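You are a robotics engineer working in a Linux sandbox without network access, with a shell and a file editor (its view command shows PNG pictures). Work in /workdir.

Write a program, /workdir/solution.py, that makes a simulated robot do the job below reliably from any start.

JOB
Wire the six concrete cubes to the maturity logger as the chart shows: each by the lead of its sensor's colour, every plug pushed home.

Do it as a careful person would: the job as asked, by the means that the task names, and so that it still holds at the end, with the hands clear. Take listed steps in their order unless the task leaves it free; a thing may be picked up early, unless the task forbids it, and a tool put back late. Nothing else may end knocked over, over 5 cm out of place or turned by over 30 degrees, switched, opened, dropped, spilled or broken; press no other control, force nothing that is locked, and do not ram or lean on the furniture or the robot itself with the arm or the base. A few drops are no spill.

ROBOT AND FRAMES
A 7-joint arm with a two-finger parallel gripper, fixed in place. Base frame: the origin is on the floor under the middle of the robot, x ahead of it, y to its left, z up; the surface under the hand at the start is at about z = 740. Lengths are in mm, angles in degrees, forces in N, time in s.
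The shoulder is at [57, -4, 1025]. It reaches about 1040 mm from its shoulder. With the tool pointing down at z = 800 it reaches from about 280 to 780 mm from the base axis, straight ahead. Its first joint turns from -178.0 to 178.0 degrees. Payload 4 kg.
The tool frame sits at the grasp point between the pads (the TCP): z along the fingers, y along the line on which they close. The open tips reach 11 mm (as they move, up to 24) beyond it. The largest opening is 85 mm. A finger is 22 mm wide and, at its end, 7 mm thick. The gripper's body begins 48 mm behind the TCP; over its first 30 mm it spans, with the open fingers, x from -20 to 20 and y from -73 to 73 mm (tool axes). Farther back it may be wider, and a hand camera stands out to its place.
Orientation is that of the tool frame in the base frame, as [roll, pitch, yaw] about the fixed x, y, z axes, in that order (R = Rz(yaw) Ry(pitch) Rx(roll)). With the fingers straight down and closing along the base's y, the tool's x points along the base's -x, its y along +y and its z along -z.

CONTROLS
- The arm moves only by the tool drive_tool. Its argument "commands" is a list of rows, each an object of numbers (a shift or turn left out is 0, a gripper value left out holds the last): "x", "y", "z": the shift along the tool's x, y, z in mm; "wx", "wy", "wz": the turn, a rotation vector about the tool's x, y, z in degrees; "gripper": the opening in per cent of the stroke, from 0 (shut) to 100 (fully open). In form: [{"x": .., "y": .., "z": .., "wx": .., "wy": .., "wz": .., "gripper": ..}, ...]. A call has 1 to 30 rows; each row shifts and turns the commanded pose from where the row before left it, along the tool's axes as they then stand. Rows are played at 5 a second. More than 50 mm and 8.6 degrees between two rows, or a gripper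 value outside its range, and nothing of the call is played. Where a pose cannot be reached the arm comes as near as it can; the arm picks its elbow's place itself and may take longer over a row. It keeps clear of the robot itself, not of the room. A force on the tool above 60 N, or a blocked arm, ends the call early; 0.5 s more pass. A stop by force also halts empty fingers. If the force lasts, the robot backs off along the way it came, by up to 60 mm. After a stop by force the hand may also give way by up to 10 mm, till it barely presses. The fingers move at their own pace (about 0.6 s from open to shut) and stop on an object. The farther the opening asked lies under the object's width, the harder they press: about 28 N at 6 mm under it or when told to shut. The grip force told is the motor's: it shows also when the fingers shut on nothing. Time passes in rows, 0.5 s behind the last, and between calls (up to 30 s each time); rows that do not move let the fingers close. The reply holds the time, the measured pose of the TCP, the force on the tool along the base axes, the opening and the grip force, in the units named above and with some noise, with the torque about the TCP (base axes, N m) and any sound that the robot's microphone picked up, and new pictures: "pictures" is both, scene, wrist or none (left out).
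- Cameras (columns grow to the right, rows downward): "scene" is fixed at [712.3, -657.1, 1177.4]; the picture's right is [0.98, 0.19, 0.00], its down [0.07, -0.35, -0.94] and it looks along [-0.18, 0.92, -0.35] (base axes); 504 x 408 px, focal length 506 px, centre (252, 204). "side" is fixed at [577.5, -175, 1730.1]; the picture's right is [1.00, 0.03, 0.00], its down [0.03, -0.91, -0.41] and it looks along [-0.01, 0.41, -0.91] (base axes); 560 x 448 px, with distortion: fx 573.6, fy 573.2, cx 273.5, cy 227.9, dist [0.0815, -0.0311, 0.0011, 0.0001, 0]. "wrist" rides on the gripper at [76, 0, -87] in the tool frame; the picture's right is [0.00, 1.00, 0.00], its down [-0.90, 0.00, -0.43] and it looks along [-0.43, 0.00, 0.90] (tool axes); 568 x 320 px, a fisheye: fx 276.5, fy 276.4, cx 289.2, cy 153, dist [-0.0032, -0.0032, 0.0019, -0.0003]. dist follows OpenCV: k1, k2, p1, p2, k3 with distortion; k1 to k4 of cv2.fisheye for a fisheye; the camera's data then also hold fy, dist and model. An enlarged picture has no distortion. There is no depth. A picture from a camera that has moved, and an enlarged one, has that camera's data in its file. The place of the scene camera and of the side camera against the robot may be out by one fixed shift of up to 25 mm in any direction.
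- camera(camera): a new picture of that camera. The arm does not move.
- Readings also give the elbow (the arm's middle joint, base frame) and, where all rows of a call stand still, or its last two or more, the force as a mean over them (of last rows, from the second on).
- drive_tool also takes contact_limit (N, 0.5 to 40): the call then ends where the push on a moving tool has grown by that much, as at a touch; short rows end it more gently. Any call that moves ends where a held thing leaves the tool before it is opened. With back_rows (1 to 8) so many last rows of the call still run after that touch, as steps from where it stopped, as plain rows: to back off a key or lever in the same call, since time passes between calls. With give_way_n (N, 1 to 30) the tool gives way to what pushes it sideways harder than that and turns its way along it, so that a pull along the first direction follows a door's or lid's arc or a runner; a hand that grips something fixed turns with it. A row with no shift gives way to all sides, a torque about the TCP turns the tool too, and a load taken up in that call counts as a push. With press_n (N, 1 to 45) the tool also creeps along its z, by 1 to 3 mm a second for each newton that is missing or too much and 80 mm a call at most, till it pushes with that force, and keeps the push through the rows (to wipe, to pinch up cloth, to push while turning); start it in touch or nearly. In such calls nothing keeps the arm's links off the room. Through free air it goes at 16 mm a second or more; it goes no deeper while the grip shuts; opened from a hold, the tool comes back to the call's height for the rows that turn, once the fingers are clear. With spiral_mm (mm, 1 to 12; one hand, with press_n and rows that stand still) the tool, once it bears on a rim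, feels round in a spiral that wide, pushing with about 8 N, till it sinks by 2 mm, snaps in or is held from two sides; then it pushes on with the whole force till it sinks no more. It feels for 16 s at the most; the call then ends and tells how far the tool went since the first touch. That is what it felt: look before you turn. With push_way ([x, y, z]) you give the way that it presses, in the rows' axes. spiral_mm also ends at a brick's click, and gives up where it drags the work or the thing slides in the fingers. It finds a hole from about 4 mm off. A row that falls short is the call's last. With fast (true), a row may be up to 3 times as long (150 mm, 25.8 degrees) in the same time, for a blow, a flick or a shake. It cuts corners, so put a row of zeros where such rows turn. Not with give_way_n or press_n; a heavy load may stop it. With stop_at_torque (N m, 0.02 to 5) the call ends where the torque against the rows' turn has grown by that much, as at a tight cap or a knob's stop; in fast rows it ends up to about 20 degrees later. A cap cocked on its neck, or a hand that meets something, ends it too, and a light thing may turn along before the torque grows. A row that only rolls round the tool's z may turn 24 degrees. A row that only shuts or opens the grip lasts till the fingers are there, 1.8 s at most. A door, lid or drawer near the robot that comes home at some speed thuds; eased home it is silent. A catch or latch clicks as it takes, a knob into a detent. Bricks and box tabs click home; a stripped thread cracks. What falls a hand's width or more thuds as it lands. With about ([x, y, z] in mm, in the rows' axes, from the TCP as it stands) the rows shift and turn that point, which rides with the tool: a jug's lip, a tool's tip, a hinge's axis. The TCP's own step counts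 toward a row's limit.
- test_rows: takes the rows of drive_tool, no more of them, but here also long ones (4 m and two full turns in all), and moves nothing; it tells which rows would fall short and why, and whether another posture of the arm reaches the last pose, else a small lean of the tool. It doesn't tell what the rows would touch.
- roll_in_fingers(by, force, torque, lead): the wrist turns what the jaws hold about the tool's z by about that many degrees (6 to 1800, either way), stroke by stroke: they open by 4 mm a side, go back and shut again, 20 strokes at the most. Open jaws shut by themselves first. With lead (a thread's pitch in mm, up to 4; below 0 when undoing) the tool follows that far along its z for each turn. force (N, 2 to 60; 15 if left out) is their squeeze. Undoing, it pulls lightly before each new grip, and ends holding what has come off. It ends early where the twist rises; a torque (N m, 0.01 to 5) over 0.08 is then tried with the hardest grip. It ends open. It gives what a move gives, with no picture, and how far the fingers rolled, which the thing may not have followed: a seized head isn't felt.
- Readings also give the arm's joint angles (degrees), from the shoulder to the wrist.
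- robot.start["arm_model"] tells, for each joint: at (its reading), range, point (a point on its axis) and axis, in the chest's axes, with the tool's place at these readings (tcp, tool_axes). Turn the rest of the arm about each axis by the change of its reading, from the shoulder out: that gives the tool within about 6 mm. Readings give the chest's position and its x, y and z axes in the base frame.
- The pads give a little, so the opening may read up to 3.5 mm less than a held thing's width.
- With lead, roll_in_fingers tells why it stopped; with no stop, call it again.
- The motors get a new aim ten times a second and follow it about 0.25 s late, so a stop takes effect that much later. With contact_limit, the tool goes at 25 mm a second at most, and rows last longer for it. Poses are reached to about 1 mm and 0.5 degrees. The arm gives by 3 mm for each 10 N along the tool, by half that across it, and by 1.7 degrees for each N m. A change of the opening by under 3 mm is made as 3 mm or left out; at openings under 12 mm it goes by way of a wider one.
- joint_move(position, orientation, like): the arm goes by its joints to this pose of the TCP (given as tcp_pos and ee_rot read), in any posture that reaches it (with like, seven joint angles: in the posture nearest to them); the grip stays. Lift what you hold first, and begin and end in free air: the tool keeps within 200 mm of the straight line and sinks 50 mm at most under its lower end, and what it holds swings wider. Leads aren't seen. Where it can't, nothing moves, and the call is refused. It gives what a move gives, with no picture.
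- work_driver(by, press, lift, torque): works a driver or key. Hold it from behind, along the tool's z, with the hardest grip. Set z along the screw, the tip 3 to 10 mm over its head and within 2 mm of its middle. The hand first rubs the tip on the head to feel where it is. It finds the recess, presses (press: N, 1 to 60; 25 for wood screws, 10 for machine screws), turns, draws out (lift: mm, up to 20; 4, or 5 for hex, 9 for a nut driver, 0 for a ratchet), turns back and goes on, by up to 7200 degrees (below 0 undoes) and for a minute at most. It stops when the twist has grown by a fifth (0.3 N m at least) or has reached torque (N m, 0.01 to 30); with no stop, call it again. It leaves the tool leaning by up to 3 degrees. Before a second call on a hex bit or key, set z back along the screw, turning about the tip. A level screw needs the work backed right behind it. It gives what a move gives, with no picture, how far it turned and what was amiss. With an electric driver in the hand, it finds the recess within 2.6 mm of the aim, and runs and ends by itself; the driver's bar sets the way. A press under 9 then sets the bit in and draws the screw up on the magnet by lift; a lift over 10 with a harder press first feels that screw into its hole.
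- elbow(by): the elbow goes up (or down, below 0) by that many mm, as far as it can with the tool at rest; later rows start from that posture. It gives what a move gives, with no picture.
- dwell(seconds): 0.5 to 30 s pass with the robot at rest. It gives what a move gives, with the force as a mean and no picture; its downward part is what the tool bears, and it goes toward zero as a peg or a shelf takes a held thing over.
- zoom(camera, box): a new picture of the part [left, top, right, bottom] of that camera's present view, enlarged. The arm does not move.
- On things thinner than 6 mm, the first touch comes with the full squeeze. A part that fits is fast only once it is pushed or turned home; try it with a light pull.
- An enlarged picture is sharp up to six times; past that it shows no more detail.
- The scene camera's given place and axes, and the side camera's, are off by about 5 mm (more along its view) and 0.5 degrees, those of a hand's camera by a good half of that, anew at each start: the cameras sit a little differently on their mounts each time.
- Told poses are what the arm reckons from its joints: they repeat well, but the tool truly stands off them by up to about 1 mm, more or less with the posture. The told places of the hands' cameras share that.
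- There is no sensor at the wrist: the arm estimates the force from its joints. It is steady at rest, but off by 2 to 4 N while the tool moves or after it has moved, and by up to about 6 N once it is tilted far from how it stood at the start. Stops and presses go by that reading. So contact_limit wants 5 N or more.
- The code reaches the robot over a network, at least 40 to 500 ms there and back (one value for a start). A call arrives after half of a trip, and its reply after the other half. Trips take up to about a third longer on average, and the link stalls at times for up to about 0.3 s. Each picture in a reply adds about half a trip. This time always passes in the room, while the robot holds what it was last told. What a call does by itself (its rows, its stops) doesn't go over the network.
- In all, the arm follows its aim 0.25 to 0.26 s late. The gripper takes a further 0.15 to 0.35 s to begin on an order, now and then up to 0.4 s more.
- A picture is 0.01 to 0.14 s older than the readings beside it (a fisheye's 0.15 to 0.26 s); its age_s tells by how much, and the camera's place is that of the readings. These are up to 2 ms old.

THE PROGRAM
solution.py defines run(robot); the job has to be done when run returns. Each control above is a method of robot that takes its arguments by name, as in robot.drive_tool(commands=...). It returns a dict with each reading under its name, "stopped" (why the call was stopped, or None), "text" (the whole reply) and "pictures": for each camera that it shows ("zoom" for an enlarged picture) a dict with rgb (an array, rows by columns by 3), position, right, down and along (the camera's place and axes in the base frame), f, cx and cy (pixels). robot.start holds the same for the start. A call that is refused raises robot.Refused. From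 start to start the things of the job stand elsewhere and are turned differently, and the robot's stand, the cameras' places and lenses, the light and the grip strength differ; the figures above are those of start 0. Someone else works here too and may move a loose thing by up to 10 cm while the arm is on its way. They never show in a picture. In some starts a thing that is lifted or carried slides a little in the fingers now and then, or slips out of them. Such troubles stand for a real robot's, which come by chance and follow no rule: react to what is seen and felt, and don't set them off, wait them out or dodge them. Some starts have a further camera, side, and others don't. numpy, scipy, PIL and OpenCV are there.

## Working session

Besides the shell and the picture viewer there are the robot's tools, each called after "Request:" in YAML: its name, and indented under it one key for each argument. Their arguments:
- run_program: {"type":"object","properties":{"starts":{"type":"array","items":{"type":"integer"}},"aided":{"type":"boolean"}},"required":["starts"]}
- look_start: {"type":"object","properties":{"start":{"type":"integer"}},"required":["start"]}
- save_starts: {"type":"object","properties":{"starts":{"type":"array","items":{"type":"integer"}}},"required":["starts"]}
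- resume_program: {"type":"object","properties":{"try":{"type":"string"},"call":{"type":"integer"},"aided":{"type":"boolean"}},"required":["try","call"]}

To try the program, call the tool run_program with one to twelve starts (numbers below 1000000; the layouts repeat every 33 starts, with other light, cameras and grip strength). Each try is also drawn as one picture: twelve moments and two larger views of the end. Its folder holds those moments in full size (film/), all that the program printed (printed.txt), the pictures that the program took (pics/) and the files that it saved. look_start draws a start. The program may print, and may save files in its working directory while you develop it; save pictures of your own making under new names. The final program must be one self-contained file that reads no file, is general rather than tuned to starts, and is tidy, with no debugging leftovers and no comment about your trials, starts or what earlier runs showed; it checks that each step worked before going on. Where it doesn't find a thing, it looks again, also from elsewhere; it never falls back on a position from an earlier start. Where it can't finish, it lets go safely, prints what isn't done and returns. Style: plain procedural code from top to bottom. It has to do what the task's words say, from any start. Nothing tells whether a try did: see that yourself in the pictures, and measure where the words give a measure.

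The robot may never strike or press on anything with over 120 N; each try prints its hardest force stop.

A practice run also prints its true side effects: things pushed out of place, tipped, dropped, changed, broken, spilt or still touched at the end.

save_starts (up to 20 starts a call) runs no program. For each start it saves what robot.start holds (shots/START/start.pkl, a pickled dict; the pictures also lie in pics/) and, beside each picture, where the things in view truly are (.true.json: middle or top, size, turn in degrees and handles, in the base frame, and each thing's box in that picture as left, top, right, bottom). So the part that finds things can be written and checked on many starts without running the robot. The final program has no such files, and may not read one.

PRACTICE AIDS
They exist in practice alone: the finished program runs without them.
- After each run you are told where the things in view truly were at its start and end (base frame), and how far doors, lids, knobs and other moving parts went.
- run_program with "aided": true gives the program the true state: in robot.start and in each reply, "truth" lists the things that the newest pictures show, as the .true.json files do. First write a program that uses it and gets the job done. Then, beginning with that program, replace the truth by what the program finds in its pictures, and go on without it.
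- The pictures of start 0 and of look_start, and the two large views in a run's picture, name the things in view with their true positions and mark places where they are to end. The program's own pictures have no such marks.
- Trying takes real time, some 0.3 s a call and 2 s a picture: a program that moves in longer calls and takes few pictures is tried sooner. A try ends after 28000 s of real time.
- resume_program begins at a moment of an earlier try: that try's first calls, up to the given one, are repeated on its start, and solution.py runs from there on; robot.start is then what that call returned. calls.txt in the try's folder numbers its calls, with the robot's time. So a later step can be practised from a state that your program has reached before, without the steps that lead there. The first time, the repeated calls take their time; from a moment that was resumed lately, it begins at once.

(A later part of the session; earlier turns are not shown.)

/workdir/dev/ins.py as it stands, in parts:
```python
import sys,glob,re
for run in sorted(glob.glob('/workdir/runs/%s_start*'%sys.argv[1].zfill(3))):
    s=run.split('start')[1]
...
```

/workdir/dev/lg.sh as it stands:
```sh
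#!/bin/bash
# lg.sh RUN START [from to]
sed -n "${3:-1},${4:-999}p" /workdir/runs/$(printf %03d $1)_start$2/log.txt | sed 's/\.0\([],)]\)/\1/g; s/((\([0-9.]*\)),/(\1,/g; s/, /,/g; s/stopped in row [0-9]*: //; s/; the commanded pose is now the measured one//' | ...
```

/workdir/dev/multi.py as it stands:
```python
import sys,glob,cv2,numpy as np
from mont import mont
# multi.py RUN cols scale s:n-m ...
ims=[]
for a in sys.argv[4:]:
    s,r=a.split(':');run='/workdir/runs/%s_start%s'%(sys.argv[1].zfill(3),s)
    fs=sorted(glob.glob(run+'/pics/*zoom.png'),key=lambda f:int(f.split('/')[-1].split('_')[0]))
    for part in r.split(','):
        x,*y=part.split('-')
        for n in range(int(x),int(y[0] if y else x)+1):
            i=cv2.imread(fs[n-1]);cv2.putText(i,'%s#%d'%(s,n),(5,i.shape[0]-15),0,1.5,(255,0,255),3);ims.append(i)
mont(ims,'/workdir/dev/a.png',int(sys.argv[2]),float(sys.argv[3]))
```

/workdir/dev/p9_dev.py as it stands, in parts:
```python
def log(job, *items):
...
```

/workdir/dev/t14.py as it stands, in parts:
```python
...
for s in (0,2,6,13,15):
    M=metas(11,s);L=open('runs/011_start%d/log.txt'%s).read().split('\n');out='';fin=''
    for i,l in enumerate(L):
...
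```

```bash
cd /workdir; ls runs/015_start0 | head -20; dev/lg.sh 15 3
```

```text
calls.txt
film
film.png
log.txt
meta.pkl
pics
printed.txt
solution.py
0 #0   way 4.45 4.45 n 2 turn -176.90 flips 0 top 1039.42 q [3,7,0,103,-0,52,0]
10 #1   way 0.09 0.09 n 1 turn 5.93 flips 0 top 1039.30 q [9,5,0,110,0,47,0]
13 #2   way 7.26 7.26 n 1 turn -99.74 flips 0 top 1014.80 q [25,33,0,84,17,72,-122]
23 #3   way 6.98 6.98 n 1 turn 50.00 flips 0 top 940.00 q [8,28,0,91,-2,62,-48]
29 #4   way 35.50 35.50 n 5 turn 94.95 flips 0 top 1050.00 q [-43,12,0,117,-56,72,127]
46 #5   way 17.44 17.44 n 2 turn 4.86 flips 0 top 940.00 q [10,28,0,91,2,62,48]
55 #6   way 7.03 7.03 n 1 turn 49.96 flips 0 top 940.00 q [-7,33,0,84,-17,72,122]
62 #7 logger 0.98 [523.2,70.1,791.3] 315.18 [3,-2,-1.2,0.1,-0,0.1] [6,6,6,6,6,6] [-279.2,-376.4,1024.6]
62 #7   way 9.59 9.59 n 2 turn -64.04 flips 0 top 1069.07 q [50,-8,0,112,2,58,-6]
72 #8   way 7.10 7.10 n 3 turn -0.21 flips 0 top 1069.07 q [-22,50,0,28,-17,95,64]
82 #9 cubes {'yellow': [317,15],'red': [-313,15],'white': [-190,-22],'blue': [178,-15],'purple': [450,-16],'green': [-439,-28]}
82 #9   way 10.06 10.06 n 2 turn -0.18 flips 0 top 1069.60 q [-10,28,0,125,-114,60,155]
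94 #10 chart {'green': 4,'red': 1,'white': 5,'blue': 2,'yellow': 6,'purple': 3} [-131.3,329.1,0]
94 #10   way 22.50 22.50 n 3 turn -26.98 flips 0 top 1024.10 q [59,48,85,82,-60,78,41]
105 #11 == blue logger
123 #12 blue [(0.94,[161,103],158),(0.87,[148,70],155)] (83,[170,20,-7])
123 #12   way 12.85 12.85 n 2 turn -97.83 flips 0 top 1028.08 q [28,62,51,49,-22,84,-72]
136 #12   MISS [-1.3,-1.2,17.6,-360.6,0.8,-1.3] [-4.8,0,28]
136 #12   way 11.55 11.55 n 3 turn 98.54 flips 0 top 1019.77 q [37,27,29,82,-18,57,13]
146 #13 blue [(0.93,[161,103],158),(0.86,[148,70],155)] (85,[-10,-20,7])
146 #13   way 7.37 7.37 n 2 turn 82.47 flips 0 top 1022.17 q [17,56,18,49,6,82,94]
156 #13   MISS [0.4,-0.3,18.1,-0,-0.9,1] [-7.1,0.4,27.1]
156 #13   way 7.29 7.29 n 3 turn -82.22 flips 0 top 1019.77 q [37,27,29,82,-18,57,13]
165 #14 blue [(0.93,[161,103],158),(0.85,[148,71],154)] (87,[150,50,0])
165 #14   way 19.59 19.59 n 2 turn -118.95 flips 0 top 1022.16 q [25,73,16,26,29,105,-116]
182 #15  near [(1,[30.5,16.7],3),(0.89,[-1.2,2.1],0)]
192 #15  take False touch -0.38 width 12.80 miss 1.61 up 1.20
193 #15  spot [-40,150] turn 30.00 cost 37.54
193 #15   way 4.92 4.92 n 3 turn 29.96 flips 0 top 910.00 q [52,66,16,65,33,73,-117]
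202 #15  laid True 1.46 12.80
205 #15   way 45.41 52.55 n 4 turn 180.04 flips 0 top 830.00 q [-17,75,-47,51,-1,84,111]
226 #16  near [(0.99,[3.1,-0.2],4)]
235 #16  take True touch -0.07 width 11.50 miss 1.05 up 1.20
236 #16   way 29.53 29.53 n 4 turn 101.53 flips 0 top 870.00 q [-60,57,-83,136,102,28,133]
248 #17  hole facing -90.00 0.86 [-0,-0.6] fit (0.8,-1,(1.09))
254 #17  poke 0 0 depth 8.02 11.10
260 #18  boot 6.70
263 #18   bear (18,0,0) [8.1,0,0] [10.3,-0.4,0.7] [-3.1,0.6,0.3] 6.70 0 
265 #18   bear (30,0,0) [8.9,0.2,-0.3] [20.7,0.6,1.4] [-7.3,0.6,0.8] 6.70 1 
267 #18   bear (3,0,0) [-8,-0.3,-0.6] [4.1,-1.5,0.9] [-7.2,0.4,1.1] 6.70 1 
267 #18  push 6.70 click 1
272 #19 == blue sensor
272 #19   way 51.11 51.11 n 4 turn -207.29 flips 0 top 1019.77 q [-13,32,-53,82,34,61,-25]
290 #20 blue [(0.95,[133,106],-150)] (70,[0,10,0])
290 #20   way 11.91 11.91 n 2 turn 146.36 flips 0 top 1020.00 q [-5,67,-32,38,25,89,151]
307 #21  near [(0.94,[-0.7,0.3],0)]
317 #21  take False touch 1.74 width 11.50 miss 5.47 up 3.60
318 #21  spot [-0,190] turn -60.00 cost 24.52
318 #21   way 8.58 8.58 n 2 turn -59.99 flips 0 top 835.00 q [-1,58,-35,60,21,68,77]
328 #21  laid True 1.15 11.50
331 #21   way 3.70 38.85 n 1 turn -0.04 flips 0 top 830.00 q [-15,71,-32,52,-19,76,111]
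338 #22  near [(1,[-0.6,0.2],-2)]
346 #22  take True touch -0.17 width 12.40 miss 0.61 up 1.20
348 #22   way 45.55 45.55 n 7 turn 137.37 flips 0 top 940.00 q [-28,41,0,83,134,-64,112]
367 #23  hole facing -75.00 0.99 [-0.1,-0.3] fit (0.6,2,(1.04))
373 #23  poke 0 0 depth 9.66 12.40
380 #24  boot 6.70
383 #24   bear (18,0,0) [8.1,0,0] [6,-0.2,-0.6] [-3.9,0.1,-0.3] 6.70 1 
385 #24   bear (3,0,0) [-1.4,0.1,0.3] [4.6,-0.7,-0] [-4,0.1,-0.3] 6.70 1 
385 #24  push 6.70 click 1
390 #25 == white logger
390 #25   way 59.33 59.33 n 5 turn -222.13 flips 0 top 1050.00 q [50,32,53,82,146,-61,-155]
413 #26 white [(0.96,[-79,103],3),(0.95,[-94,139],19)] (17,[0,50,0])
413 #26   way 33.07 33.41 n 4 turn -59.53 flips 0 top 1025.20 q [66,42,22,101,48,51,-126]
429 #27  near [(1,[1,0],1),(1,[16,36],15)]
438 #27  take True touch 0.63 width 11.50 miss 2.37 up 1.20
439 #27   way 17.32 17.32 n 5 turn -89.64 flips 0 top 980.00 q [7,23,36,111,-65,61,-64]
453 #28  hole facing -85.00 0.86 [0.4,-0.2] fit ((-0.2),7,(1.09))
458 #28  poke 0 0 depth 0.84 11.10
464 #29  poke 2 0 depth 8.24 11.50
471 #30  boot 6.70
474 #30   bear (18,0,0) [8.1,0,0] [12.5,1,-0.9] [-1,0.4,0.2] 6.70 0 
476 #30   bear (30,0,0) [7.9,-0.4,0.4] [23.9,-0.7,-1.8] [-2.9,0.2,0.7] 6.70 0 
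478 #30   bear (36,0,0) [5.4,0.3,0.8] [25.2,-0.7,-1.5] [-7.2,0.1,0.5] 6.70 1 
479 #30   bear (3,0,0) [-10,0.3,0.7] [8.5,-2.3,1.6] [-6.9,-0,-0.4] 6.70 1 
479 #30  push 6.70 click 1
485 #31 == white sensor
485 #31   way 23.40 23.40 n 5 turn 147.81 flips 0 top 1019.77 q [37,27,29,82,-18,57,13]
499 #32 white [(0.97,[-74,154],-24)] (23,[0,50,0])
499 #32   way 14.08 38.75 n 2 turn -86.55 flips 0 top 1022.95 q [55,65,17,62,31,79,-126]
513 #33  near [(1,[0.6,-0.5],0)]
522 #33  take True touch 0.63 width 11.10 miss 1.98 up 1.20
523 #33   way 47.12 47.12 n 6 turn -126.73 flips 0 top 980.00 q [67,14,0,134,-118,-46,-133]
539 #34  hole facing -150.00 0.99 [0.5,0.3] fit ((-0.2),5,(0.9))
545 #34  poke 0 0 depth 10.20 11.50
551 #35  boot 6.70
554 #35   bear (18,0,0) [8.1,0,0] [10.6,-0.1,0.9] [-3.9,0.3,0.1] 6.70 1 
556 #35   bear (3,0,0) [-3.4,0.1,-0.4] [3.2,0,0.3] [-3.9,0.1,0] 6.70 1 
556 #35  push 6.70 click 1
561 #36 == purple logger
561 #36   way 83.02 83.02 n 5 turn 213.11 flips 0 top 1050.00 q [-13,32,-53,82,-146,-61,155]
584 #37 purple [(0.99,[25,109],177),(0.99,[27,143],176)] (64,[-180,10,0])
584 #37   way 6.36 6.36 n 2 turn -66.43 flips 0 top 1020.20 q [-4,46,-42,77,-139,-69,88]
595 #38  near [(1,[-1.1,1.1],-2),(1,[24.9,23.8],0)]
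605 #38  take False touch 0.34 width 12.00 miss 1.82 up 1.20
606 #38  spot [-160,150] turn 0.00 cost 15.05
606 #38   way 9.40 9.40 n 2 turn -0.00 flips 0 top 870.00 q [16,49,-40,85,-135,-64,61]
614 #38  laid True 1.51 12.00
617 #38   way 24.09 52.61 n 8 turn 179.87 flips 0 top 940.00 q [16,64,17,63,127,-93,-37]
643 #39  near [(0.99,[3.5,0.3],-6)]
651 #39  take True touch 0.03 width 11.50 miss 1.11 up 1.20
653 #39   way 27.06 27.06 n 4 turn 120.93 flips 0 top 1030.00 q [15,19,42,106,124,-73,116]
668 #40  hole facing -70.00 0.86 [-0,-0.4] fit ((-0),5,(0.98))
674 #40  poke 0 0 depth 7.28 11.50
680 #41  boot 6.30
683 #41   bear (18,0,0) [8.1,0,0] [12.9,0.4,-1.3] [-1.8,0.6,0.6] 6.30 0 
685 #41   bear (30,0,0) [7.7,-0.2,0.6] [18.5,1,-1.3] [-6.8,1.9,0.3] 6.30 1 
687 #41   bear (3,0,0) [-7,-0.5,0.6] [4.4,-0.3,1.7] [-7,2.1,-0.6] 6.30 1 
687 #41  push 6.30 click 1
692 #42 == purple sensor
692 #42   way 57.13 57.13 n 4 turn -226.80 flips 0 top 1019.77 q [50,32,53,82,146,-61,-155]
715 #43 purple [(0.99,[9,158],-139)] (62,[0,10,0])
715 #43   way 9.68 9.68 n 2 turn 157.47 flips 0 top 1024.84 q [27,63,34,49,148,-85,-5]
730 #44  near [(0.98,[0.6,0.6],0)]
739 #44  take False touch 0.44 width 11.50 miss 1.75 up 1.20
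741 #44  spot [-180,150] turn -30.00 cost 21.11
741 #44   way 7.09 7.09 n 2 turn -30.03 flips 0 top 835.00 q [49,51,39,79,139,-70,-36]
748 #44  laid True 1.11 11.50
752 #44   way 5.53 5.53 n 2 turn -0.05 flips 0 top 830.00 q [14,69,0,48,145,-99,-42]
760 #45  near [(1,[-4.2,-4.3],-7)]
768 #45  take True touch 0.03 width 12.40 miss 1.04 up 1.20
769 #45   way 36.43 36.43 n 7 turn 76.07 flips 0 top 940.00 q [-33,69,0,23,142,-75,74]
786 #46  hole facing -100.00 0.99 [0.9,-0.9] fit (0.6,0,(1.03))
792 #46  poke 0 0 depth 9.22 12.40
799 #47  boot 6.70
802 #47   bear (18,0,0) [8.1,0,0] [7.1,1.5,-2.5] [-0.1,0.3,0] 6.70 0 
804 #47   bear (30,0,0) [10,-0.7,1.1] [14,0.6,-2.4] [-0.8,0.7,-0.1] 6.70 0 
806 #47   bear (36,0,0) [9.9,-0.3,1.1] [20,-0.1,-2] [-6.3,1.5,-0.5] 6.70 1 
808 #47   bear (3,0,0) [-7.6,0,0.9] [12.6,-1.4,0.8] [-6.3,1.5,-0.7] 6.70 1 
808 #47  push 6.70 click 1
813 #48 == green logger
813 #48   way 72.60 72.60 n 7 turn -196.73 flips 0 top 1050.00 q [50,32,53,82,146,-61,-155]
836 #49 green [(0.97,[-158,215],19),(0.94,[-124,122],28)] (62,[0,10,0])
836 #49   way 35.14 35.14 n 4 turn 324.75 flips 0 top 1024.87 q [60,42,45,95,150,-49,157]
862 #50  near [(0.98,[0.4,0.9],2)]
872 #50  take False touch 0.24 width 11.50 miss 2.01 up 1.20
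873 #50  spot [-160,170] turn -15.00 cost 7.87
873 #50   way 5.16 5.16 n 2 turn -15.20 flips 0 top 870.00 q [61,49,40,85,154,-52,133]
880 #50  laid True 1.26 11.10
884 #50   way 49.47 52.41 n 5 turn -359.77 flips 0 top 900.00 q [60,51,0,96,65,58,-139]
911 #51  near [(0.85,[5.1,-13.1],31),(0.64,[35.1,29.9],5)]
921 #51  take False touch 0.00 width 12.40 miss 1.21 up 1.20
923 #51  spot [-160,170] turn -30.00 cost 7.10
923 #51   way 2.14 2.14 n 2 turn -30.02 flips 0 top 801.39 q [58,59,0,81,54,68,-129]
930 #51  laid True 1.10 12.40
934 #51   way 0.25 2.15 n 1 turn -0.14 flips 0 top 830.00 q [70,55,18,87,43,56,-128]
940 #52  near [(0.79,[3.2,-9.1],29)]
948 #52  take True touch 0.43 width 12.00 miss 1.55 up 1.20
950 #52   way 19.80 19.80 n 4 turn -117.28 flips 0 top 1030.00 q [-17,10,0,113,-50,48,-86]
963 #53  hole facing -90.00 0.85 [0.6,-0.3] fit ((-1.6),2,(0.92))
970 #53  poke 0 0 depth 9.23 12.00
976 #54  boot 6.70
979 #54   bear (18,0,0) [8.1,0,0] [14.2,0.8,-0] [-0.7,-0.8,0.1] 6.70 0 
981 #54   bear (30,0,0) [7.1,-0.4,0] [18.4,0.8,-1] [-5.5,-0.6,0.1] 6.70 1 
983 #54   bear (3,0,0) [-6.9,-0.4,0.4] [5.6,-1.2,1.2] [-5.4,-0.4,0] 6.70 1 
983 #54  push 6.70 click 1
988 #55 == green sensor
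988 #55   way 25.04 25.04 n 5 turn 153.08 flips 0 top 1019.77 q [18,25,0,82,-0,55,0]
1004 #56 green [(0.96,[-158,217],6)] (68,[-180,20,0])
1004 #56   way 5.20 5.20 n 1 turn 123.37 flips 0 top 1019.40 q [25,58,0,57,-18,76,122]
1017 #57  near [(1,[2,-0.4],0)]
1026 #57  take False touch 0.83 width 11.50 miss 2.22 up 1.20
1028 #57  spot [-120,270] turn 0.00 cost 5.06
1028 #57   way 3.19 3.19 n 2 turn -0.03 flips 0 top 835.00 q [24,69,0,29,-17,91,119]
1035 #57  laid True 1.32 11.50
1038 #57   way 33.98 34.51 n 5 turn -180.11 flips 0 top 830.00 q [39,66,-33,65,-99,-85,52]
1057 #58  near [(1,[0,0.5],0)]
1065 #58  take True touch 0.23 width 12.00 miss 1.20 up 1.20
1067 #58   way 34.75 34.75 n 3 turn -121.99 flips 0 top 980.00 q [45,25,-78,125,-115,-79,-135]
1083 #59  hole facing -115.00 0.95 [-0.3,-0.8] fit (0.2,0,(1.06))
1089 #59  poke 0 0 depth 10.05 11.50
1096 #60  boot 6.30
1099 #60   bear (18,0,0) [8.1,0,0] [13.1,-1.7,1.3] [-3,0.8,0.2] 6.30 1 
1100 #60   bear (3,0,0) [-4.5,0.8,-0.6] [4,-0.2,-0.6] [-3,0.4,0.6] 6.30 1 
1100 #60  push 6.30 click 1
1105 #61 == yellow logger
1105 #61   way 67.10 67.10 n 6 turn 178.14 flips 0 top 1050.00 q [-22,48,-85,82,-120,-78,139]
1129 #62 yellow [(0.79,[-72,219],3),(0.76,[-70,188],7)] (12,[0,50,0])
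1129 #62   way 12.53 28.25 n 1 turn -59.92 flips 0 top 1019.90 q [26,68,-50,76,-88,-95,45]
1140 #63  near [(0.99,[-19.5,-23.2],2),(0.99,[1.3,-0.5],1)]
1149 #63  take True touch 0.33 width 12.40 miss 1.81 up 1.20
1150 #63   way 22.51 22.51 n 2 turn -108.78 flips 0 top 1030.00 q [-73,46,-98,111,-126,-41,-12]
1161 #64  hole facing -105.00 0.82 [1.2,-0.3] fit ((-0.2),2,(1.13))
1167 #64  poke 0 0 depth 9.86 12.00
1174 #65  boot 10.70
1174 #65  push 10.70 click 0
1180 #66  boot 6.10
1183 #66   bear (18,0,0) [8.1,0,0] [14.3,0.8,-0.7] [-0.6,-0.2,0.2] 6.10 0 
1185 #66   bear (30,0,0) [7.1,-0.4,0.3] [17.7,-1.6,0.1] [-5.2,-0.1,-0.2] 6.10 1 
1187 #66   bear (3,0,0) [-6.6,0.7,-0] [6.9,-0.2,0.6] [-5.1,-0.4,0] 6.10 1 
1187 #66  push 6.10 click 1
1192 #67 == yellow sensor
1192 #67   way 34.16 34.16 n 5 turn 167.77 flips 0 top 1019.77 q [-0,27,-29,82,18,57,-13]
1208 #68 yellow [(0.85,[-52,202],-81)] (62,[0,20,0])
1208 #68   way 20.91 20.91 n 2 turn -143.68 flips 0 top 1019.60 q [26,74,-15,20,23,105,-156]
1224 #69  near [(0.97,[-0.2,0.2],-1)]
1234 #69  take False touch 0.44 width 12.40 miss 2.73 up 1.20
1235 #69  spot [-80,150] turn 45.00 cost 13.79
1235 #69   way 5.38 5.38 n 2 turn 45.02 flips 0 top 835.00 q [20,49,-20,74,26,65,-127]
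1242 #69  laid True 1.00 12.00
1246 #69   way 3.24 3.86 n 1 turn 0.13 flips 0 top 830.00 q [46,70,0,46,38,98,-134]
1253 #70  near [(1,[-12.6,3],-47)]
1263 #70  take False touch -0.07 width 12.00 miss 2.57 up 1.20
1264 #70  spot [-80,150] turn 30.00 cost 6.94
1264 #70   way 1.30 1.30 n 1 turn 29.99 flips 0 top 800.80 q [43,64,0,59,34,82,-134]
1270 #70  laid True 1.44 12.00
1274 #70   way 0.32 0.32 n 1 turn -0.01 flips 0 top 830.00 q [46,68,0,50,39,94,-134]
1280 #71  near [(1,[-9.2,1.5],-45)]
1290 #71  take False touch -0.17 width 12.40 miss 1.59 up 1.20
1291 #71  spot [-80,110] turn 15.00 cost 5.86
1291 #71   way 1.17 1.17 n 1 turn 15.06 flips 0 top 800.00 q [41,62,0,63,30,83,-140]
1297 #71  laid True 1.37 12.40
1301 #71   way 0.43 0.43 n 1 turn 0.14 flips 0 top 830.00 q [44,68,0,52,35,97,-140]
1307 #72  near [(1,[-5.1,-0.9],-18)]
1315 #72  take True touch 0.33 width 12.40 miss 1.72 up 1.20
1317 #72   way 24.31 24.31 n 5 turn -9.37 flips 0 top 940.00 q [-29,66,0,29,-40,90,-84]
1329 #73  hole facing -70.00 0.99 [0.2,-0.4] fit ((-0.2),2,(1.12))
1336 #73  poke 0 0 depth 8.67 12.40
1342 #74  boot 6.70
1345 #74   bear (18,0,0) [8.1,0,0] [9.2,0,-1.4] [-0.1,0.1,-0] 6.70 0 
1347 #74   bear (30,0,0) [9.4,-0,0.6] [18.2,0.1,-1.8] [-1.2,0.6,0.2] 6.70 0 
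1349 #74   bear (36,0,0) [8,-0,0.8] [20.9,0.4,-3.8] [-6.3,1.5,0.3] 6.70 1 
1351 #74   bear (3,0,0) [-8.1,-0.2,1.7] [11.9,-0.1,1.6] [-6.2,1.6,-1] 6.70 1 
1351 #74  push 6.70 click 1
1356 #75 == red logger
1356 #75   way 54.79 54.79 n 6 turn 133.26 flips 0 top 1050.00 q [18,25,0,82,0,55,0]
1372 #76 red [(0.95,[8,238],179),(0.95,[9,260],-175)] (66,[-180,20,0])
1372 #76   way 4.07 4.07 n 1 turn -58.01 flips 0 top 1019.50 q [29,60,0,52,21,62,-77]
1383 #77  near [(1,[-0.9,0.8],1),(1,[-17,-13.5],-6)]
1392 #77  take False touch 4.04 width 11.50 miss 4.78 up 1.20
1394 #77  spot [-60,210] turn -30.00 cost 12.75
1394 #77   way 3.79 3.79 n 2 turn -30.03 flips 0 top 835.00 q [29,55,0,59,11,68,-102]
1402 #77  laid True 0.72 11.50
1405 #77   way 25.60 28.26 n 5 turn 179.87 flips 0 top 830.00 q [2,68,0,52,133,-85,-55]
1423 #78  near [(0.99,[0.5,-0.8],6),(0.81,[54.9,-24],-7)]
1432 #78  take True touch 0.13 width 11.50 miss 1.62 up 1.20
1433 #78   way 37.68 37.68 n 4 turn 117.14 flips 0 top 1030.00 q [57,12,78,121,120,-61,108]
1449 #79  hole facing -80.00 0.87 [-0.3,-0.2] fit (0.8,0,(1.08))
1455 #79  poke 0 0 depth 8.54 11.50
1461 #80  boot 6.30
1464 #80   bear (18,0,0) [8.1,0,0] [14.5,0.3,-1.4] [-0.7,0.7,0.4] 6.30 0 
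1466 #80   bear (30,0,0) [7,-0.1,0.6] [19.4,1,-1.1] [-5.8,1,0.6] 6.30 1 
1468 #80   bear (3,0,0) [-7.4,-0.5,0.5] [4.3,-0.5,1] [-5.6,1.4,-0.4] 6.30 1 
1468 #80  push 6.30 click 1
1473 #81 == red sensor
1473 #81   way 60.49 60.49 n 4 turn -216.68 flips 0 top 1019.77 q [59,48,85,82,120,-78,-139]
1496 #82 red [(0.98,[-21,233],70)] (12,[0,50,0])
1496 #82   way 10.51 36.22 n 3 turn 6.46 flips 0 top 1028.40 q [-15,60,-55,115,142,43,-112]
1510 #83  near [(1,[-0.1,0.7],2)]
1520 #83  take True touch 0.23 width 11.50 miss 1.89 up 1.20
1521 #83   way 36.27 36.27 n 3 turn 158.97 flips 0 top 980.00 q [22,25,-80,127,68,76,48]
1536 #84  hole facing -130.00 0.99 [-0,-0.2] fit (0.6,0,(1.08))
1542 #84  poke 0 0 depth 8.19 11.50
1548 #85  boot 6.30
1551 #85   bear (18,0,0) [8.1,0,0] [16.1,-1.4,1.1] [-0.8,1.3,-1.4] 6.30 0 
1553 #85   bear (30,0,0) [6.3,0.6,-0.5] [18.5,-1.9,-1.1] [-5.7,1.4,-1.3] 6.30 1 
1555 #85   bear (3,0,0) [-7,0.9,0.5] [5.8,-1.2,-0.4] [-5.7,0.5,-1.5] 6.30 1 
1555 #85  push 6.30 click 1
1560 #86   way 44.79 44.79 n 5 turn -134.86 flips 0 top 1054.06 q [24,-26,-14,132,-19,42,23]
1576 #87   way 3.76 3.76 n 1 turn -40.54 flips 0 top 1054.87 q [10,-11,0,124,0,34,-0]
1580 #88   way 0.97 0.97 n 2 turn -21.33 flips 0 top 1054.06 q [-11,20,0,89,0,37,0]
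```

View /workdir/runs/015_start3/film.png

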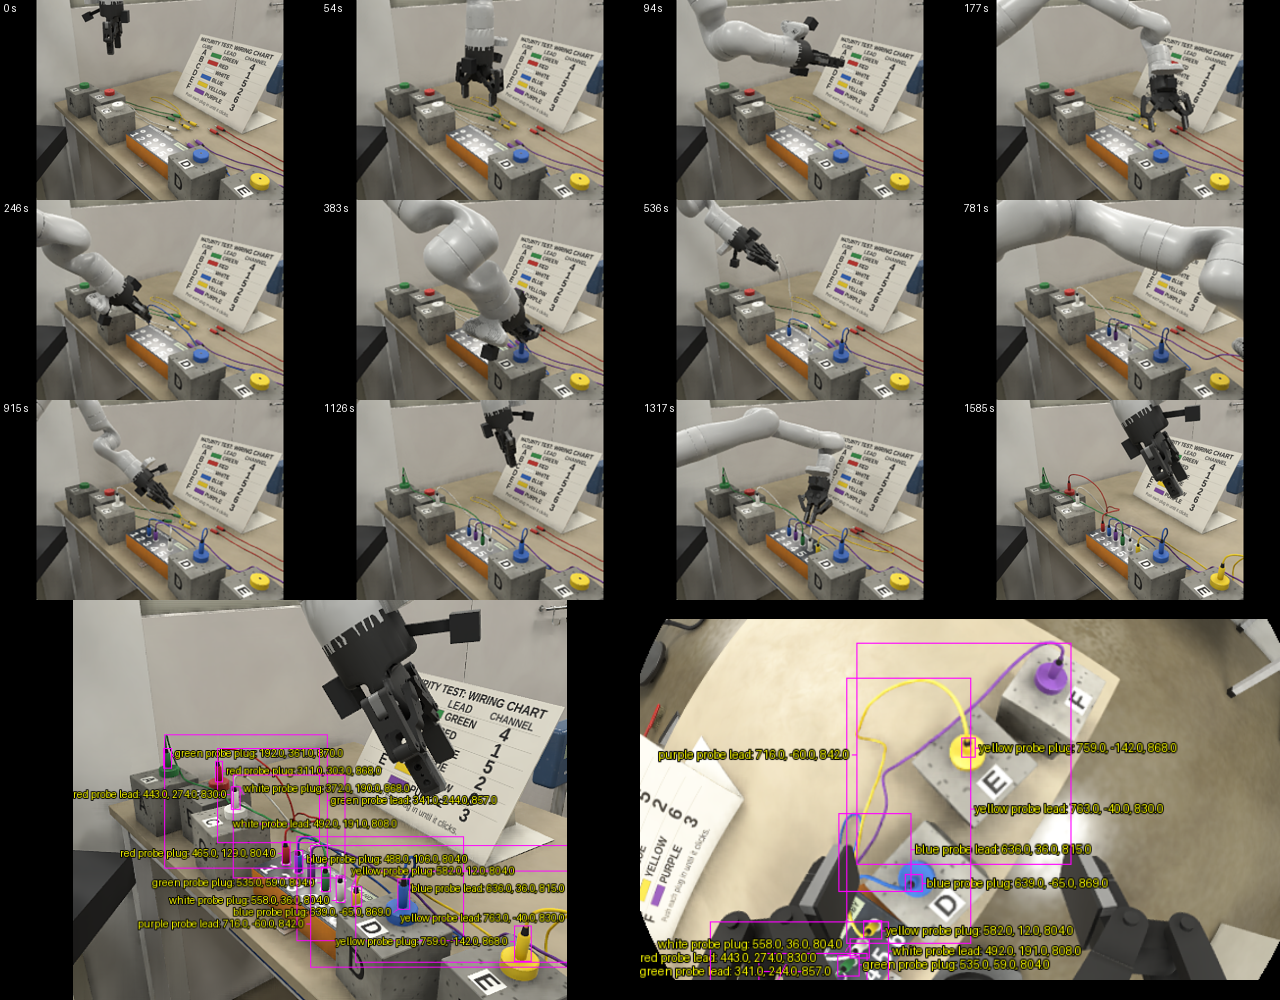

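```bash
cd /workdir; cat runs/015_start3/printed.txt; ls runs/015_start3/film; head -5 runs/015_start3/calls.txt; cat > dev/sm.py <<'E'
import sys,glob,re
# sm.py RUN [starts]: one line for each connect
for run in sorted(glob.glob('/workdir/runs/%s_start*'%sys.argv[1].zfill(3))):
    s=run.split('start')[1]
    if len(sys.argv)>2 and s not in sys.argv[2:]: continue
    out='START '+s
    for ln,l in enumerate(open(run+'/log.txt'),1):
        l=l.replace(', ',',').replace('.0,',',').replace('.0]',']');w=l.split()
        k=w[2]
        if k=='==': out+='\n L%d %s %s%s:'%(ln,w[1],w[3][0],w[4][0].upper())
        elif k in('red','green','blue','white','yellow','purple'): out+=' c'
        elif k=='near': out+=(' n0' if w[3]=='[]' else '')
        elif k=='take': out+=' %s'%('T' if w[3]=='True' else 'f')+('' if 9<float(w[7])<13.5 else '(w%s)'%w[7][:-1])+('(t%s)'%w[5][:-1] if float(w[5])>2.2 else '')
        elif k=='laid': out+='l' if w[3]=='True' else 'L!'
        elif k=='hole': out+=' H'+('' if float(w[5])>0.8 else '(m%s)'%w[5])
        elif k=='poke': out+='p' if float(w[6])<5.8 else 'P'
        elif k=='boot': out+=' b' if 2<float(w[3])<9 else ' B%s'%w[3][:-1]
        elif k=='bear': out+='.' if 'stopped' not in l else '!'
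        elif k=='push': out+='*' if w[5]!='0' else '0'
        elif k in('way','spot','logger','cubes','chart'): pass
        else: out+=' <'+' '.join(w[2:])[:70]+'>'
    print(out)
E
python3 dev/sm.py 15 0 8 9 10 13
```

```text
plugged 12 t 1585.0
00_0s.png
01_54s.png
02_94s.png
03_177s.png
04_246s.png
05_383s.png
06_536s.png
07_781s.png
08_915s.png
09_1126s.png
10_1317s.png
11_1585s.png
1 7.2 s joint_move
2 8.8 s joint_move
3 10.0 s dwell
4 10.2 s zoom
5 11.8 s joint_move
START 0
 L15 #11 bL: c <MISS [0.1,-3.1,22.7,-361.2,0.7,-2.1] [-9.2,-2.6,35]> c <MISS [1.3,-0.2,20,-0.9,-0.9,1.6] [-6.7,-0.5,30.8]> c fl fl fl fl fl fl
 L61 #20 bS: c fl fl T HP B11.60 b...*
 L89 #28 wL: c fl T HP B11.60 b...*
 L111 #35 wS: c T HP b...*
 L125 #40 pL: c T(t3.4)l T HP b...*
 L145 #46 pS: c fl T <REFUSED [868.6,-156.1,911.1,-162.6,-47.4,-0] [-20.8,56.2,0,59.8,128,-3> <REFUSED [808.2,-182.1,920.7,-156.4,-33.8,-0] [-23,54.2,0,53,149.3,-52.> <REFUSED [845,-231.7,930.2,-150.2,-40.2,-0] [-28.4,65.5,0,30.5,142.8,-6> <CARRY FAILED 11.60>l <cube again 0.96 [1,0,0]> fl fl fl fl fl fl
 L203 #56 gL: c T HP b...*
 L217 #61 gS: c T HP b...*
 L231 #66 yL: c fl T HP b...*
 L251 #72 yS: c <OFF [-29,36,-52,115,63,-1,-21] [-30,35,-53,116,87,-1,-46]> T HppP B11.60 b...*
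 L270 #79 rL: c fl T HP b..*
 L289 #85 rS: c T HP b...*
 L306 #93 bL: c f <MISS [-3.8,-3,2.7,-0.3,0.3,0.3] [-27.3,-17.4,5.6]>l <MISS [1.8,3.8,3.3,0.3,0.1,0.1] [-3.4,-0.4,0]> f(w4.8) <MISS [-4.9,-1.9,-7.7,0.5,-1.4,-0.2] [-18.8,-9.1,-23.3]> c f(t3.1)l T HP b...*
 L340 #102 pS: c fl T <REFUSED [869.7,-155.1,1090,-160.3,-68.1,-0] [-34.4,47,-19.8,65.2,115.2> <REFUSED [846,-231.6,940,-150.2,-40.1,-0] [-28.3,65.5,0,28.6,143.5,-66.> <CARRY FAILED 11.60>l <cube again 0.95 [0,1,0]> fl fl fl fl fl fl <OPEN white sensor>
START 10
 L15 #11 wL: c fl T HP b...*
 L34 #17 wS: c T <REFUSED [412.5,361.1,980,-149.2,-48.8,0] [57.8,13.2,0,129.7,-67.9,-21.> <REFUSED [358.2,312.9,931.1,-160.1,-40.1,0] [65.7,13.8,0,133.8,-93.7,-2> <CARRY FAILED 11.70>l <cube again 0.99 [0,0,0]> T HP b..*
 L59 #24 bL: c fl T HP b...*
 L79 #30 bS: c fl fl T HP B11.70 b...*
 L107 #38 pL: c fl T HP b...*
 L127 #44 pS: c f(w0.0)(t11.7) c f(w0.0)(t12.1) c fl T HP B11.70 B0.00 B0.00 B0.00 c c f(t3.8)l T HP B11.70 b.....0 B0.00 B0.00 c
 L204 #82 gL: c T HP b....*
 L219 #87 gS: c T HP b...*
 L233 #92 yL: c T HP b..*
 L246 #97 yS: c T HP B11.70 b...*
 L262 #103 rL: c fl T HP b...*
 L282 #109 rS: c T HP b...*
 L301 #118 pS: c
START 13
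 L15 #11 bL: c fl T HP b...*
 L34 #17 bS: c fl T HP b...*
 L54 #23 wL: c fl fl fl fl f <REFUSED [485.6,-141.9,835,-40.5,29.9,-0.1] [-7.6,28,0,130.8,105.5,16.4> <REFUSED [489.3,-139.2,870,-67.5,29.9,-0.1] [0.6,27.5,0,118.3,54.1,34.8> <REFUSED [490.6,-138.2,835,-76.5,9.9,-0.1] [-29.6,34.6,-26.1,107.6,36.2> <MISS [-0.6,-0.4,2.1,1.9,-0.1,-0.1] [1.5,0.6,1.1]>l fl fl fl
 L115 #35 wS: c T HpP b....*
 L131 #41 pL: c T <REFUSED [395.3,-253.7,905,176,-40.3,0] [-90.5,22.7,-38.2,134.8,94.4,-1> <REFUSED [304.2,-210.3,940,-160,-40.3,0] [-115.4,18.7,-45.5,130.6,139.7> <CARRY FAILED 11.50>l T H(m0.25)P b..*
 L154 #47 pS: c T <REFUSED [415.9,-571.6,940,157,-55.4,0] [-89.6,42.2,-22.3,96.5,102.5,-2> <REFUSED [373.8,-650.9,940,175.6,-51.7,0] [-83.5,56.1,0,57.9,123.3,-67.> <REFUSED [339.5,-669.4,929.7,-175,-39.9,0] [-83.2,64.4,0,32.9,139.8,-83> <CARRY FAILED 11.50>l <cube again 0.95 [0,1,0]> T HP B11.50 b....*
 L188 #57 gL: c T HP b..*
 L201 #62 gS: c T HP b...*
 L215 #67 yL: c fl n0 c T HppP b...*
 L241 #76 yS: c fl fl fl fl fl fl T Hppppppp H(m0.47)l <cube again 0.99 [0,0,0]> T Hppppppp HpppppppppppppP B0.00 B0.00 B0.00 B0.00
 L333 #98 rL: c T HP b.............*
 L357 #103 rS: c T H(m0.39)l <cube again 0.78 [1,-25,0]> T HppP b...*
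 L386 #115 wL: c fl T HP b..*
 L405 #121 yS: c c
START 8
 L15 #11 bL: c fl T HpP b...*
 L35 #18 bS: c fl fl T HpP b....*
 L63 #26 gL: c fl T HpP b...*
 L84 #33 gS: c T HpP b...*
 L99 #39 wL: c fl T HP b....*
 L120 #45 wS: c fl T HP b..*
 L139 #51 pL: c fl T HP b...*
 L159 #57 pS: c fl T <REFUSED [818.3,-103.4,940,-163.6,-55.7,0] [-30.4,47.4,-20.3,84.3,101.9> <REFUSED [850.3,-147,980,-157.7,-61.7,0] [-34.3,51.9,-18.9,70.8,113.1,-> <REFUSED [832.7,-184,912.4,-151.8,-47.7,0] [-27.1,57.6,0,56.8,125.9,-48> <REFUSED [767.2,-206.8,921,-145.9,-33.7,0] [-28.2,54.1,0,53.1,145.6,-60> <REFUSED [797.7,-257.8,929.7,-140,-39.7,0] [-33.3,67.1,0,26.7,141,-76.5> <CARRY FAILED 11.50>l <cube again 0.95 [-1,0,0]> fl fl fl fl fl fl
 L219 #67 rL: c fl T HP b...*
 L239 #73 rS: c f(t6.2)l fl T HP b...*
 L265 #80 yL: c T HP b..*
 L278 #85 yS: c T HP B11.20 b...*
 L297 #94 pS: c fl T HP B12.20 b.....!.0 B0.00 B0.00
START 9
 L15 #11 wL: c fl T HP b..*
 L33 #17 wS: c T HP
 L42 #21 bL: c fl T HP b..*
 L61 #27 bS: c fl T HP b....*
 L82 #33 gL: c fl T HP b..*
 L101 #39 gS: c T <REFUSED [319.8,430.1,896.6,-136.8,-37.5,0.1] [67.9,23,0,126.3,-74.8,-1> HP b...*
 L116 #44 pL: c T HP b...*
 L130 #49 pS: c fl T <REFUSED [815.9,-152.2,911.1,-159,-47.2,0] [-23.3,50.9,0,71.6,119.5,-36> <REFUSED [851.7,-200,980,-152.1,-53.7,0] [-29,56.9,0,50.1,123,-53.6,84.> <REFUSED [838.4,-237.8,929.7,-145.1,-40.1,0] [-29.8,69.4,0,21.9,142.5,-> <CARRY FAILED 11.60>l <cube again 0.96 [1,0,0]> fl fl fl fl fl fl
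 L188 #59 yL: c fl T HP b....*
 L209 #65 yS: c T HP B11.60 b....*
 L226 #71 rL: c fl T HP b...*
 L246 #77 rS: c T HP b...*
 L263 #85 pS: c fl fl T <REFUSED [756.5,-74.8,1030,-165.1,-57.6,0] [-35.1,33,-26.5,96.4,100.6,-> <REFUSED [865.1,-159.4,1030,-157.6,-68.8,0] [-35.6,51.8,-18.9,67.9,105.> <REFUSED [838.1,-237,940,-150.1,-40.1,0] [-25.3,64.8,16.2,31.3,127.3,-6> <CARRY FAILED 12.40>l <cube again 0.96 [0,0,0]> T HP b.....*
```

```bash
cd /workdir; grep -i -m5 refus runs/015_start*/calls.txt; dev/lg.sh 15 8 159 218; grep -h cubes runs/015_start{0,8,9,10,13}/log.txt;  grep -h "logger 0" runs/015_start{0,8,9,10,13}/log.txt
```

```text
854 #57 == purple sensor
854 #57   way 51.89 51.89 n 4 turn -206.54 flips 0 top 1019.77 q [-13,33,-53,82,34,61,-25]
872 #58 purple [(0.99,[-8,197],-161)] (62,[0,10,0])
872 #58   way 10.17 10.17 n 2 turn 135.70 flips 0 top 1019.70 q [6,65,-33,43,22,83,126]
887 #59  near [(0.99,[0.1,1],-1)]
896 #59  take False touch 0.84 width 11.50 miss 2.52 up 1.20
897 #59  spot [-80,170] turn -30.00 cost 12.10
897 #59   way 5.92 5.92 n 2 turn -29.96 flips 0 top 835.00 q [2,54,-37,71,22,64,86]
905 #59  laid True 2.21 11.20
908 #59   way 3.92 73.87 n 1 turn 0.20 flips 0 top 830.00 q [-8,71,-32,51,-15,85,118]
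915 #60  near [(0.97,[0.8,5.2],9)]
922 #60  take True touch 0.53 width 11.50 miss 2.28 up 1.20
924 #60   way 68.96 68.96 n 9 turn 88.49 flips 0 top 980.00 q [-33,67,0,27,141,-76,79]
933 #60   REFUSED [818.3,-103.4,940,-163.6,-55.7,0] [-30.4,47.4,-20.3,84.3,101.9,-17.1,109.5] [-36,59,-53,73,64,21,160]
933 #60   REFUSED [850.3,-147,980,-157.7,-61.7,0] [-34.3,51.9,-18.9,70.8,113.1,-31.3,102.1] [-36,59,-53,73,64,21,160]
933 #60   REFUSED [832.7,-184,912.4,-151.8,-47.7,0] [-27.1,57.6,0,56.8,125.9,-48.6,86.7] [-36,59,-53,73,64,21,160]
933 #60   REFUSED [767.2,-206.8,921,-145.9,-33.7,0] [-28.2,54.1,0,53.1,145.6,-60.5,76.4] [-36,59,-53,73,64,21,160]
933 #60   REFUSED [797.7,-257.8,929.7,-140,-39.7,0] [-33.3,67.1,0,26.7,141,-76.5,79.4] [-36,59,-53,73,64,21,160]
933 #60  CARRY FAILED 11.50
933 #60  spot [-100,150] turn 0.00 cost 2.36
933 #60   way 14.24 14.24 n 4 turn -59.21 flips 0 top 940.40 q [-6,75,-31,49,-12,88,123]
945 #60  laid True 1.32 11.50
948 #60   way 26.53 26.53 n 4 turn -116.52 flips 0 top 1044.38 q [-27,53,0,28,-15,82,42]
961 #61  cube again 0.95 [-1,0,0]
961 #61   way 22.45 63.60 n 4 turn 116.41 flips 0 top 1045.04 q [5,69,0,49,-38,96,135]
972 #62  near [(1,[2.8,-4.8],40)]
982 #62  take False touch 0.29 width 11.50 miss 2.23 up 1.20
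983 #62  spot [-140,170] turn -15.00 cost 6.92
983 #62   way 2.03 2.03 n 1 turn -14.98 flips 0 top 835.00 q [17,57,0,62,-26,79,130]
988 #62  laid True 0.99 11.50
991 #62   way 0.92 45.97 n 1 turn -0.04 flips 0 top 830.00 q [10,71,0,45,-38,98,133]
997 #63  near [(1,[2.6,-1.9],35)]
1007 #63  take False touch 0.53 width 11.50 miss 2.11 up 1.20
1008 #63  spot [-140,170] turn -30.00 cost 6.25
1008 #63   way 2.10 2.10 n 1 turn -30.00 flips 0 top 802.20 q [12,64,0,60,-34,81,133]
1014 #63  laid True 0.85 11.50
1017 #63   way 0.37 38.70 n 1 turn 0.11 flips 0 top 830.00 q [9,68,0,52,-40,93,133]
1022 #64  near [(1,[2.7,-3],37)]
1032 #64  take False touch 0.63 width 11.50 miss 2.48 up 1.20
1033 #64  spot [-140,170] turn -30.00 cost 6.30
1033 #64   way 1.62 1.62 n 1 turn -30.05 flips 0 top 802.60 q [12,62,0,63,-36,78,132]
1039 #64  laid True 1.16 11.50
1042 #64   way 0.37 37.80 n 1 turn 0.12 flips 0 top 830.00 q [8,66,0,55,-41,90,133]
1048 #65  near [(1,[2.4,-3],41)]
1057 #65  take False touch 0.29 width 11.50 miss 2.55 up 1.20
1058 #65  spot [-140,170] turn -15.00 cost 3.30
1058 #65   way 2.48 2.48 n 1 turn -15.09 flips 0 top 835.00 q [16,57,0,63,-27,78,129]
1063 #65  laid True 1.84 11.50
1066 #65   way 0.82 45.01 n 1 turn -0.36 flips 0 top 830.00 q [9,70,0,47,-39,97,133]
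1072 #66  near [(1,[1.9,-2.5],33)]
1082 #66  take False touch 0.83 width 11.50 miss 2.76 up 1.20
1083 #66  spot [-140,170] turn -30.00 cost 6.23
1083 #66   way 1.52 1.52 n 1 turn -29.92 flips 0 top 802.10 q [12,62,0,64,-36,77,132]
1089 #66  laid True 1.60 11.50
1092 #66   way 0.38 37.86 n 1 turn -0.06 flips 0 top 830.00 q [8,66,0,57,-41,89,133]
1098 #67  near [(1,[2.2,-2.7],41)]
1107 #67  take False touch 0.49 width 11.50 miss 2.20 up 1.20
1108 #67  spot [-140,170] turn -15.00 cost 3.26
1108 #67   way 1.91 1.91 n 1 turn -14.98 flips 0 top 835.00 q [17,56,0,64,-27,77,128]
1113 #67  laid True 1.25 11.50
84 #9 cubes {'yellow': [321.0, -19.0], 'red': [-315.0, 8.0], 'blue': [191.0, 14.0], 'purple': [447.0, 33.0], 'white': [-187.0, 51.0], 'green': [-436.0, 30.0]}
78 #9 cubes {'yellow': [300.0, 11.0], 'red': [-311.0, -0.0], 'white': [-185.0, 25.0], 'blue': [179.0, -23.0], 'purple': [428.0, -20.0], 'green': [-445.0, -4.0]}
82 #9 cubes {'yellow': [314.0, -18.0], 'red': [-314.0, 10.0], 'blue': [179.0, -18.0], 'purple': [443.0, 24.0], 'white': [-178.0, 8.0], 'green': [-442.0, 23.0]}
83 #9 cubes {'yellow': [315.0, 12.0], 'white': [-181.0, 21.0], 'red': [-308.0, -16.0], 'blue': [193.0, 46.0], 'purple': [446.0, -27.0], 'green': [-436.0, 17.0]}
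82 #9 cubes {'yellow': [317.0, 9.0], 'white': [-186.0, 15.0], 'red': [-314.0, 34.0], 'blue': [194.0, 30.0], 'purple': [447.0, 38.0], 'green': [-449.0, 10.0]}
60 #7 logger 0.98 [521.8, 70.4, 791.3] 314.84 [-2.8, 1.4, -1.5, -0.0, 0.1, -0.2] [6, 6, 6, 6, 6, 6] [-275.6, -377.2, 1024.8]
59 #7 logger 0.98 [523.6, 71.1, 791.3] 315.05 [-0.7, 0.7, 0.1, 0.1, -0.1, -0.1] [6, 6, 6, 6, 6, 6] [-277.8, -377.9, 1024.8]
59 #7 logger 0.98 [523.7, 69.7, 791.3] 314.85 [3.5, 1.5, -4.2, -0.1, 0.0, 0.0] [6, 6, 6, 6, 6, 6] [-277.5, -377.9, 1024.9]
63 #7 logger 0.98 [487.7, 176.1, 791.3] 314.93 [-0.9, 1.1, 3.2, -0.0, -0.1, -0.0] [6, 6, 6, 6, 6, 6] [-177.3, -427.3, 1024.8]
59 #7 logger 0.98 [321.1, -220.7, 791.3] 269.96 [-1.1, 1.6, 5.0, -0.3, 0.1, 0.0] [6, 6, 6, 6, 6, 6] [-220.5, -261.3, 1024.9]
```

```bash
cd /workdir; python3 dev/multi.py 15 4 0.55 8:57-66 0:14-19; cat dev/ds.py | head -30; cat dev/mont.py
```

```text
import glob,pickle,sys,os,json
for _f in sorted(glob.glob('/workdir/dev/p[0-9]_*.py')): exec(open(_f).read())
from mont import mont
np.set_printoptions(suppress=True,linewidth=200)
def load():
    if os.path.exists('dev/ds.pkl'): return pickle.load(open('dev/ds.pkl','rb'))
    out={}
    for f in sorted(glob.glob('runs/007_*/data.pkl')):
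        D=pickle.load(open(f,'rb'));centre,angle=D.pop('frame')
        e,m,a=fit_logger([ring_sighting(D[k],centre,angle) for k in ['log%d'%i for i in range(5)]+['over']],centre,angle)
        s=int(f.split('start')[1].split('/')[0]);print(s,e.round(2),m.round(1),round(a,2))
        out[s]=({k:corrected(p,e) for k,p in D.items()},{'origin':m*[1,1,0],'bench':np.c_[level(a),level(a+90),UP],'angle':a})
    pickle.dump(out,open('dev/ds.pkl','wb'));return out
def u8(a): return np.clip(np.nan_to_num(a),0,255).astype(np.uint8)[...,::-1].copy()
import sys,cv2,numpy as np
def mont(files,out,cols,scale=1):
    ims=[cv2.imread(f) if isinstance(f,str) else f for f in files]
    h=max(i.shape[0] for i in ims);w=max(i.shape[1] for i in ims)
    rows=(len(ims)+cols-1)//cols
    M=np.zeros((rows*h,cols*w,3),np.uint8)
    for k,i in enumerate(ims):
        M[k//cols*h:k//cols*h+i.shape[0],k%cols*w:k%cols*w+i.shape[1]]=i
    if scale!=1: M=cv2.resize(M,None,fx=scale,fy=scale,interpolation=cv2.INTER_CUBIC if scale>1 else cv2.INTER_AREA)
    cv2.imwrite(out,M)
if __name__=='__main__':
    mont(sys.argv[4:],sys.argv[1],int(sys.argv[2]),float(sys.argv[3]))
```

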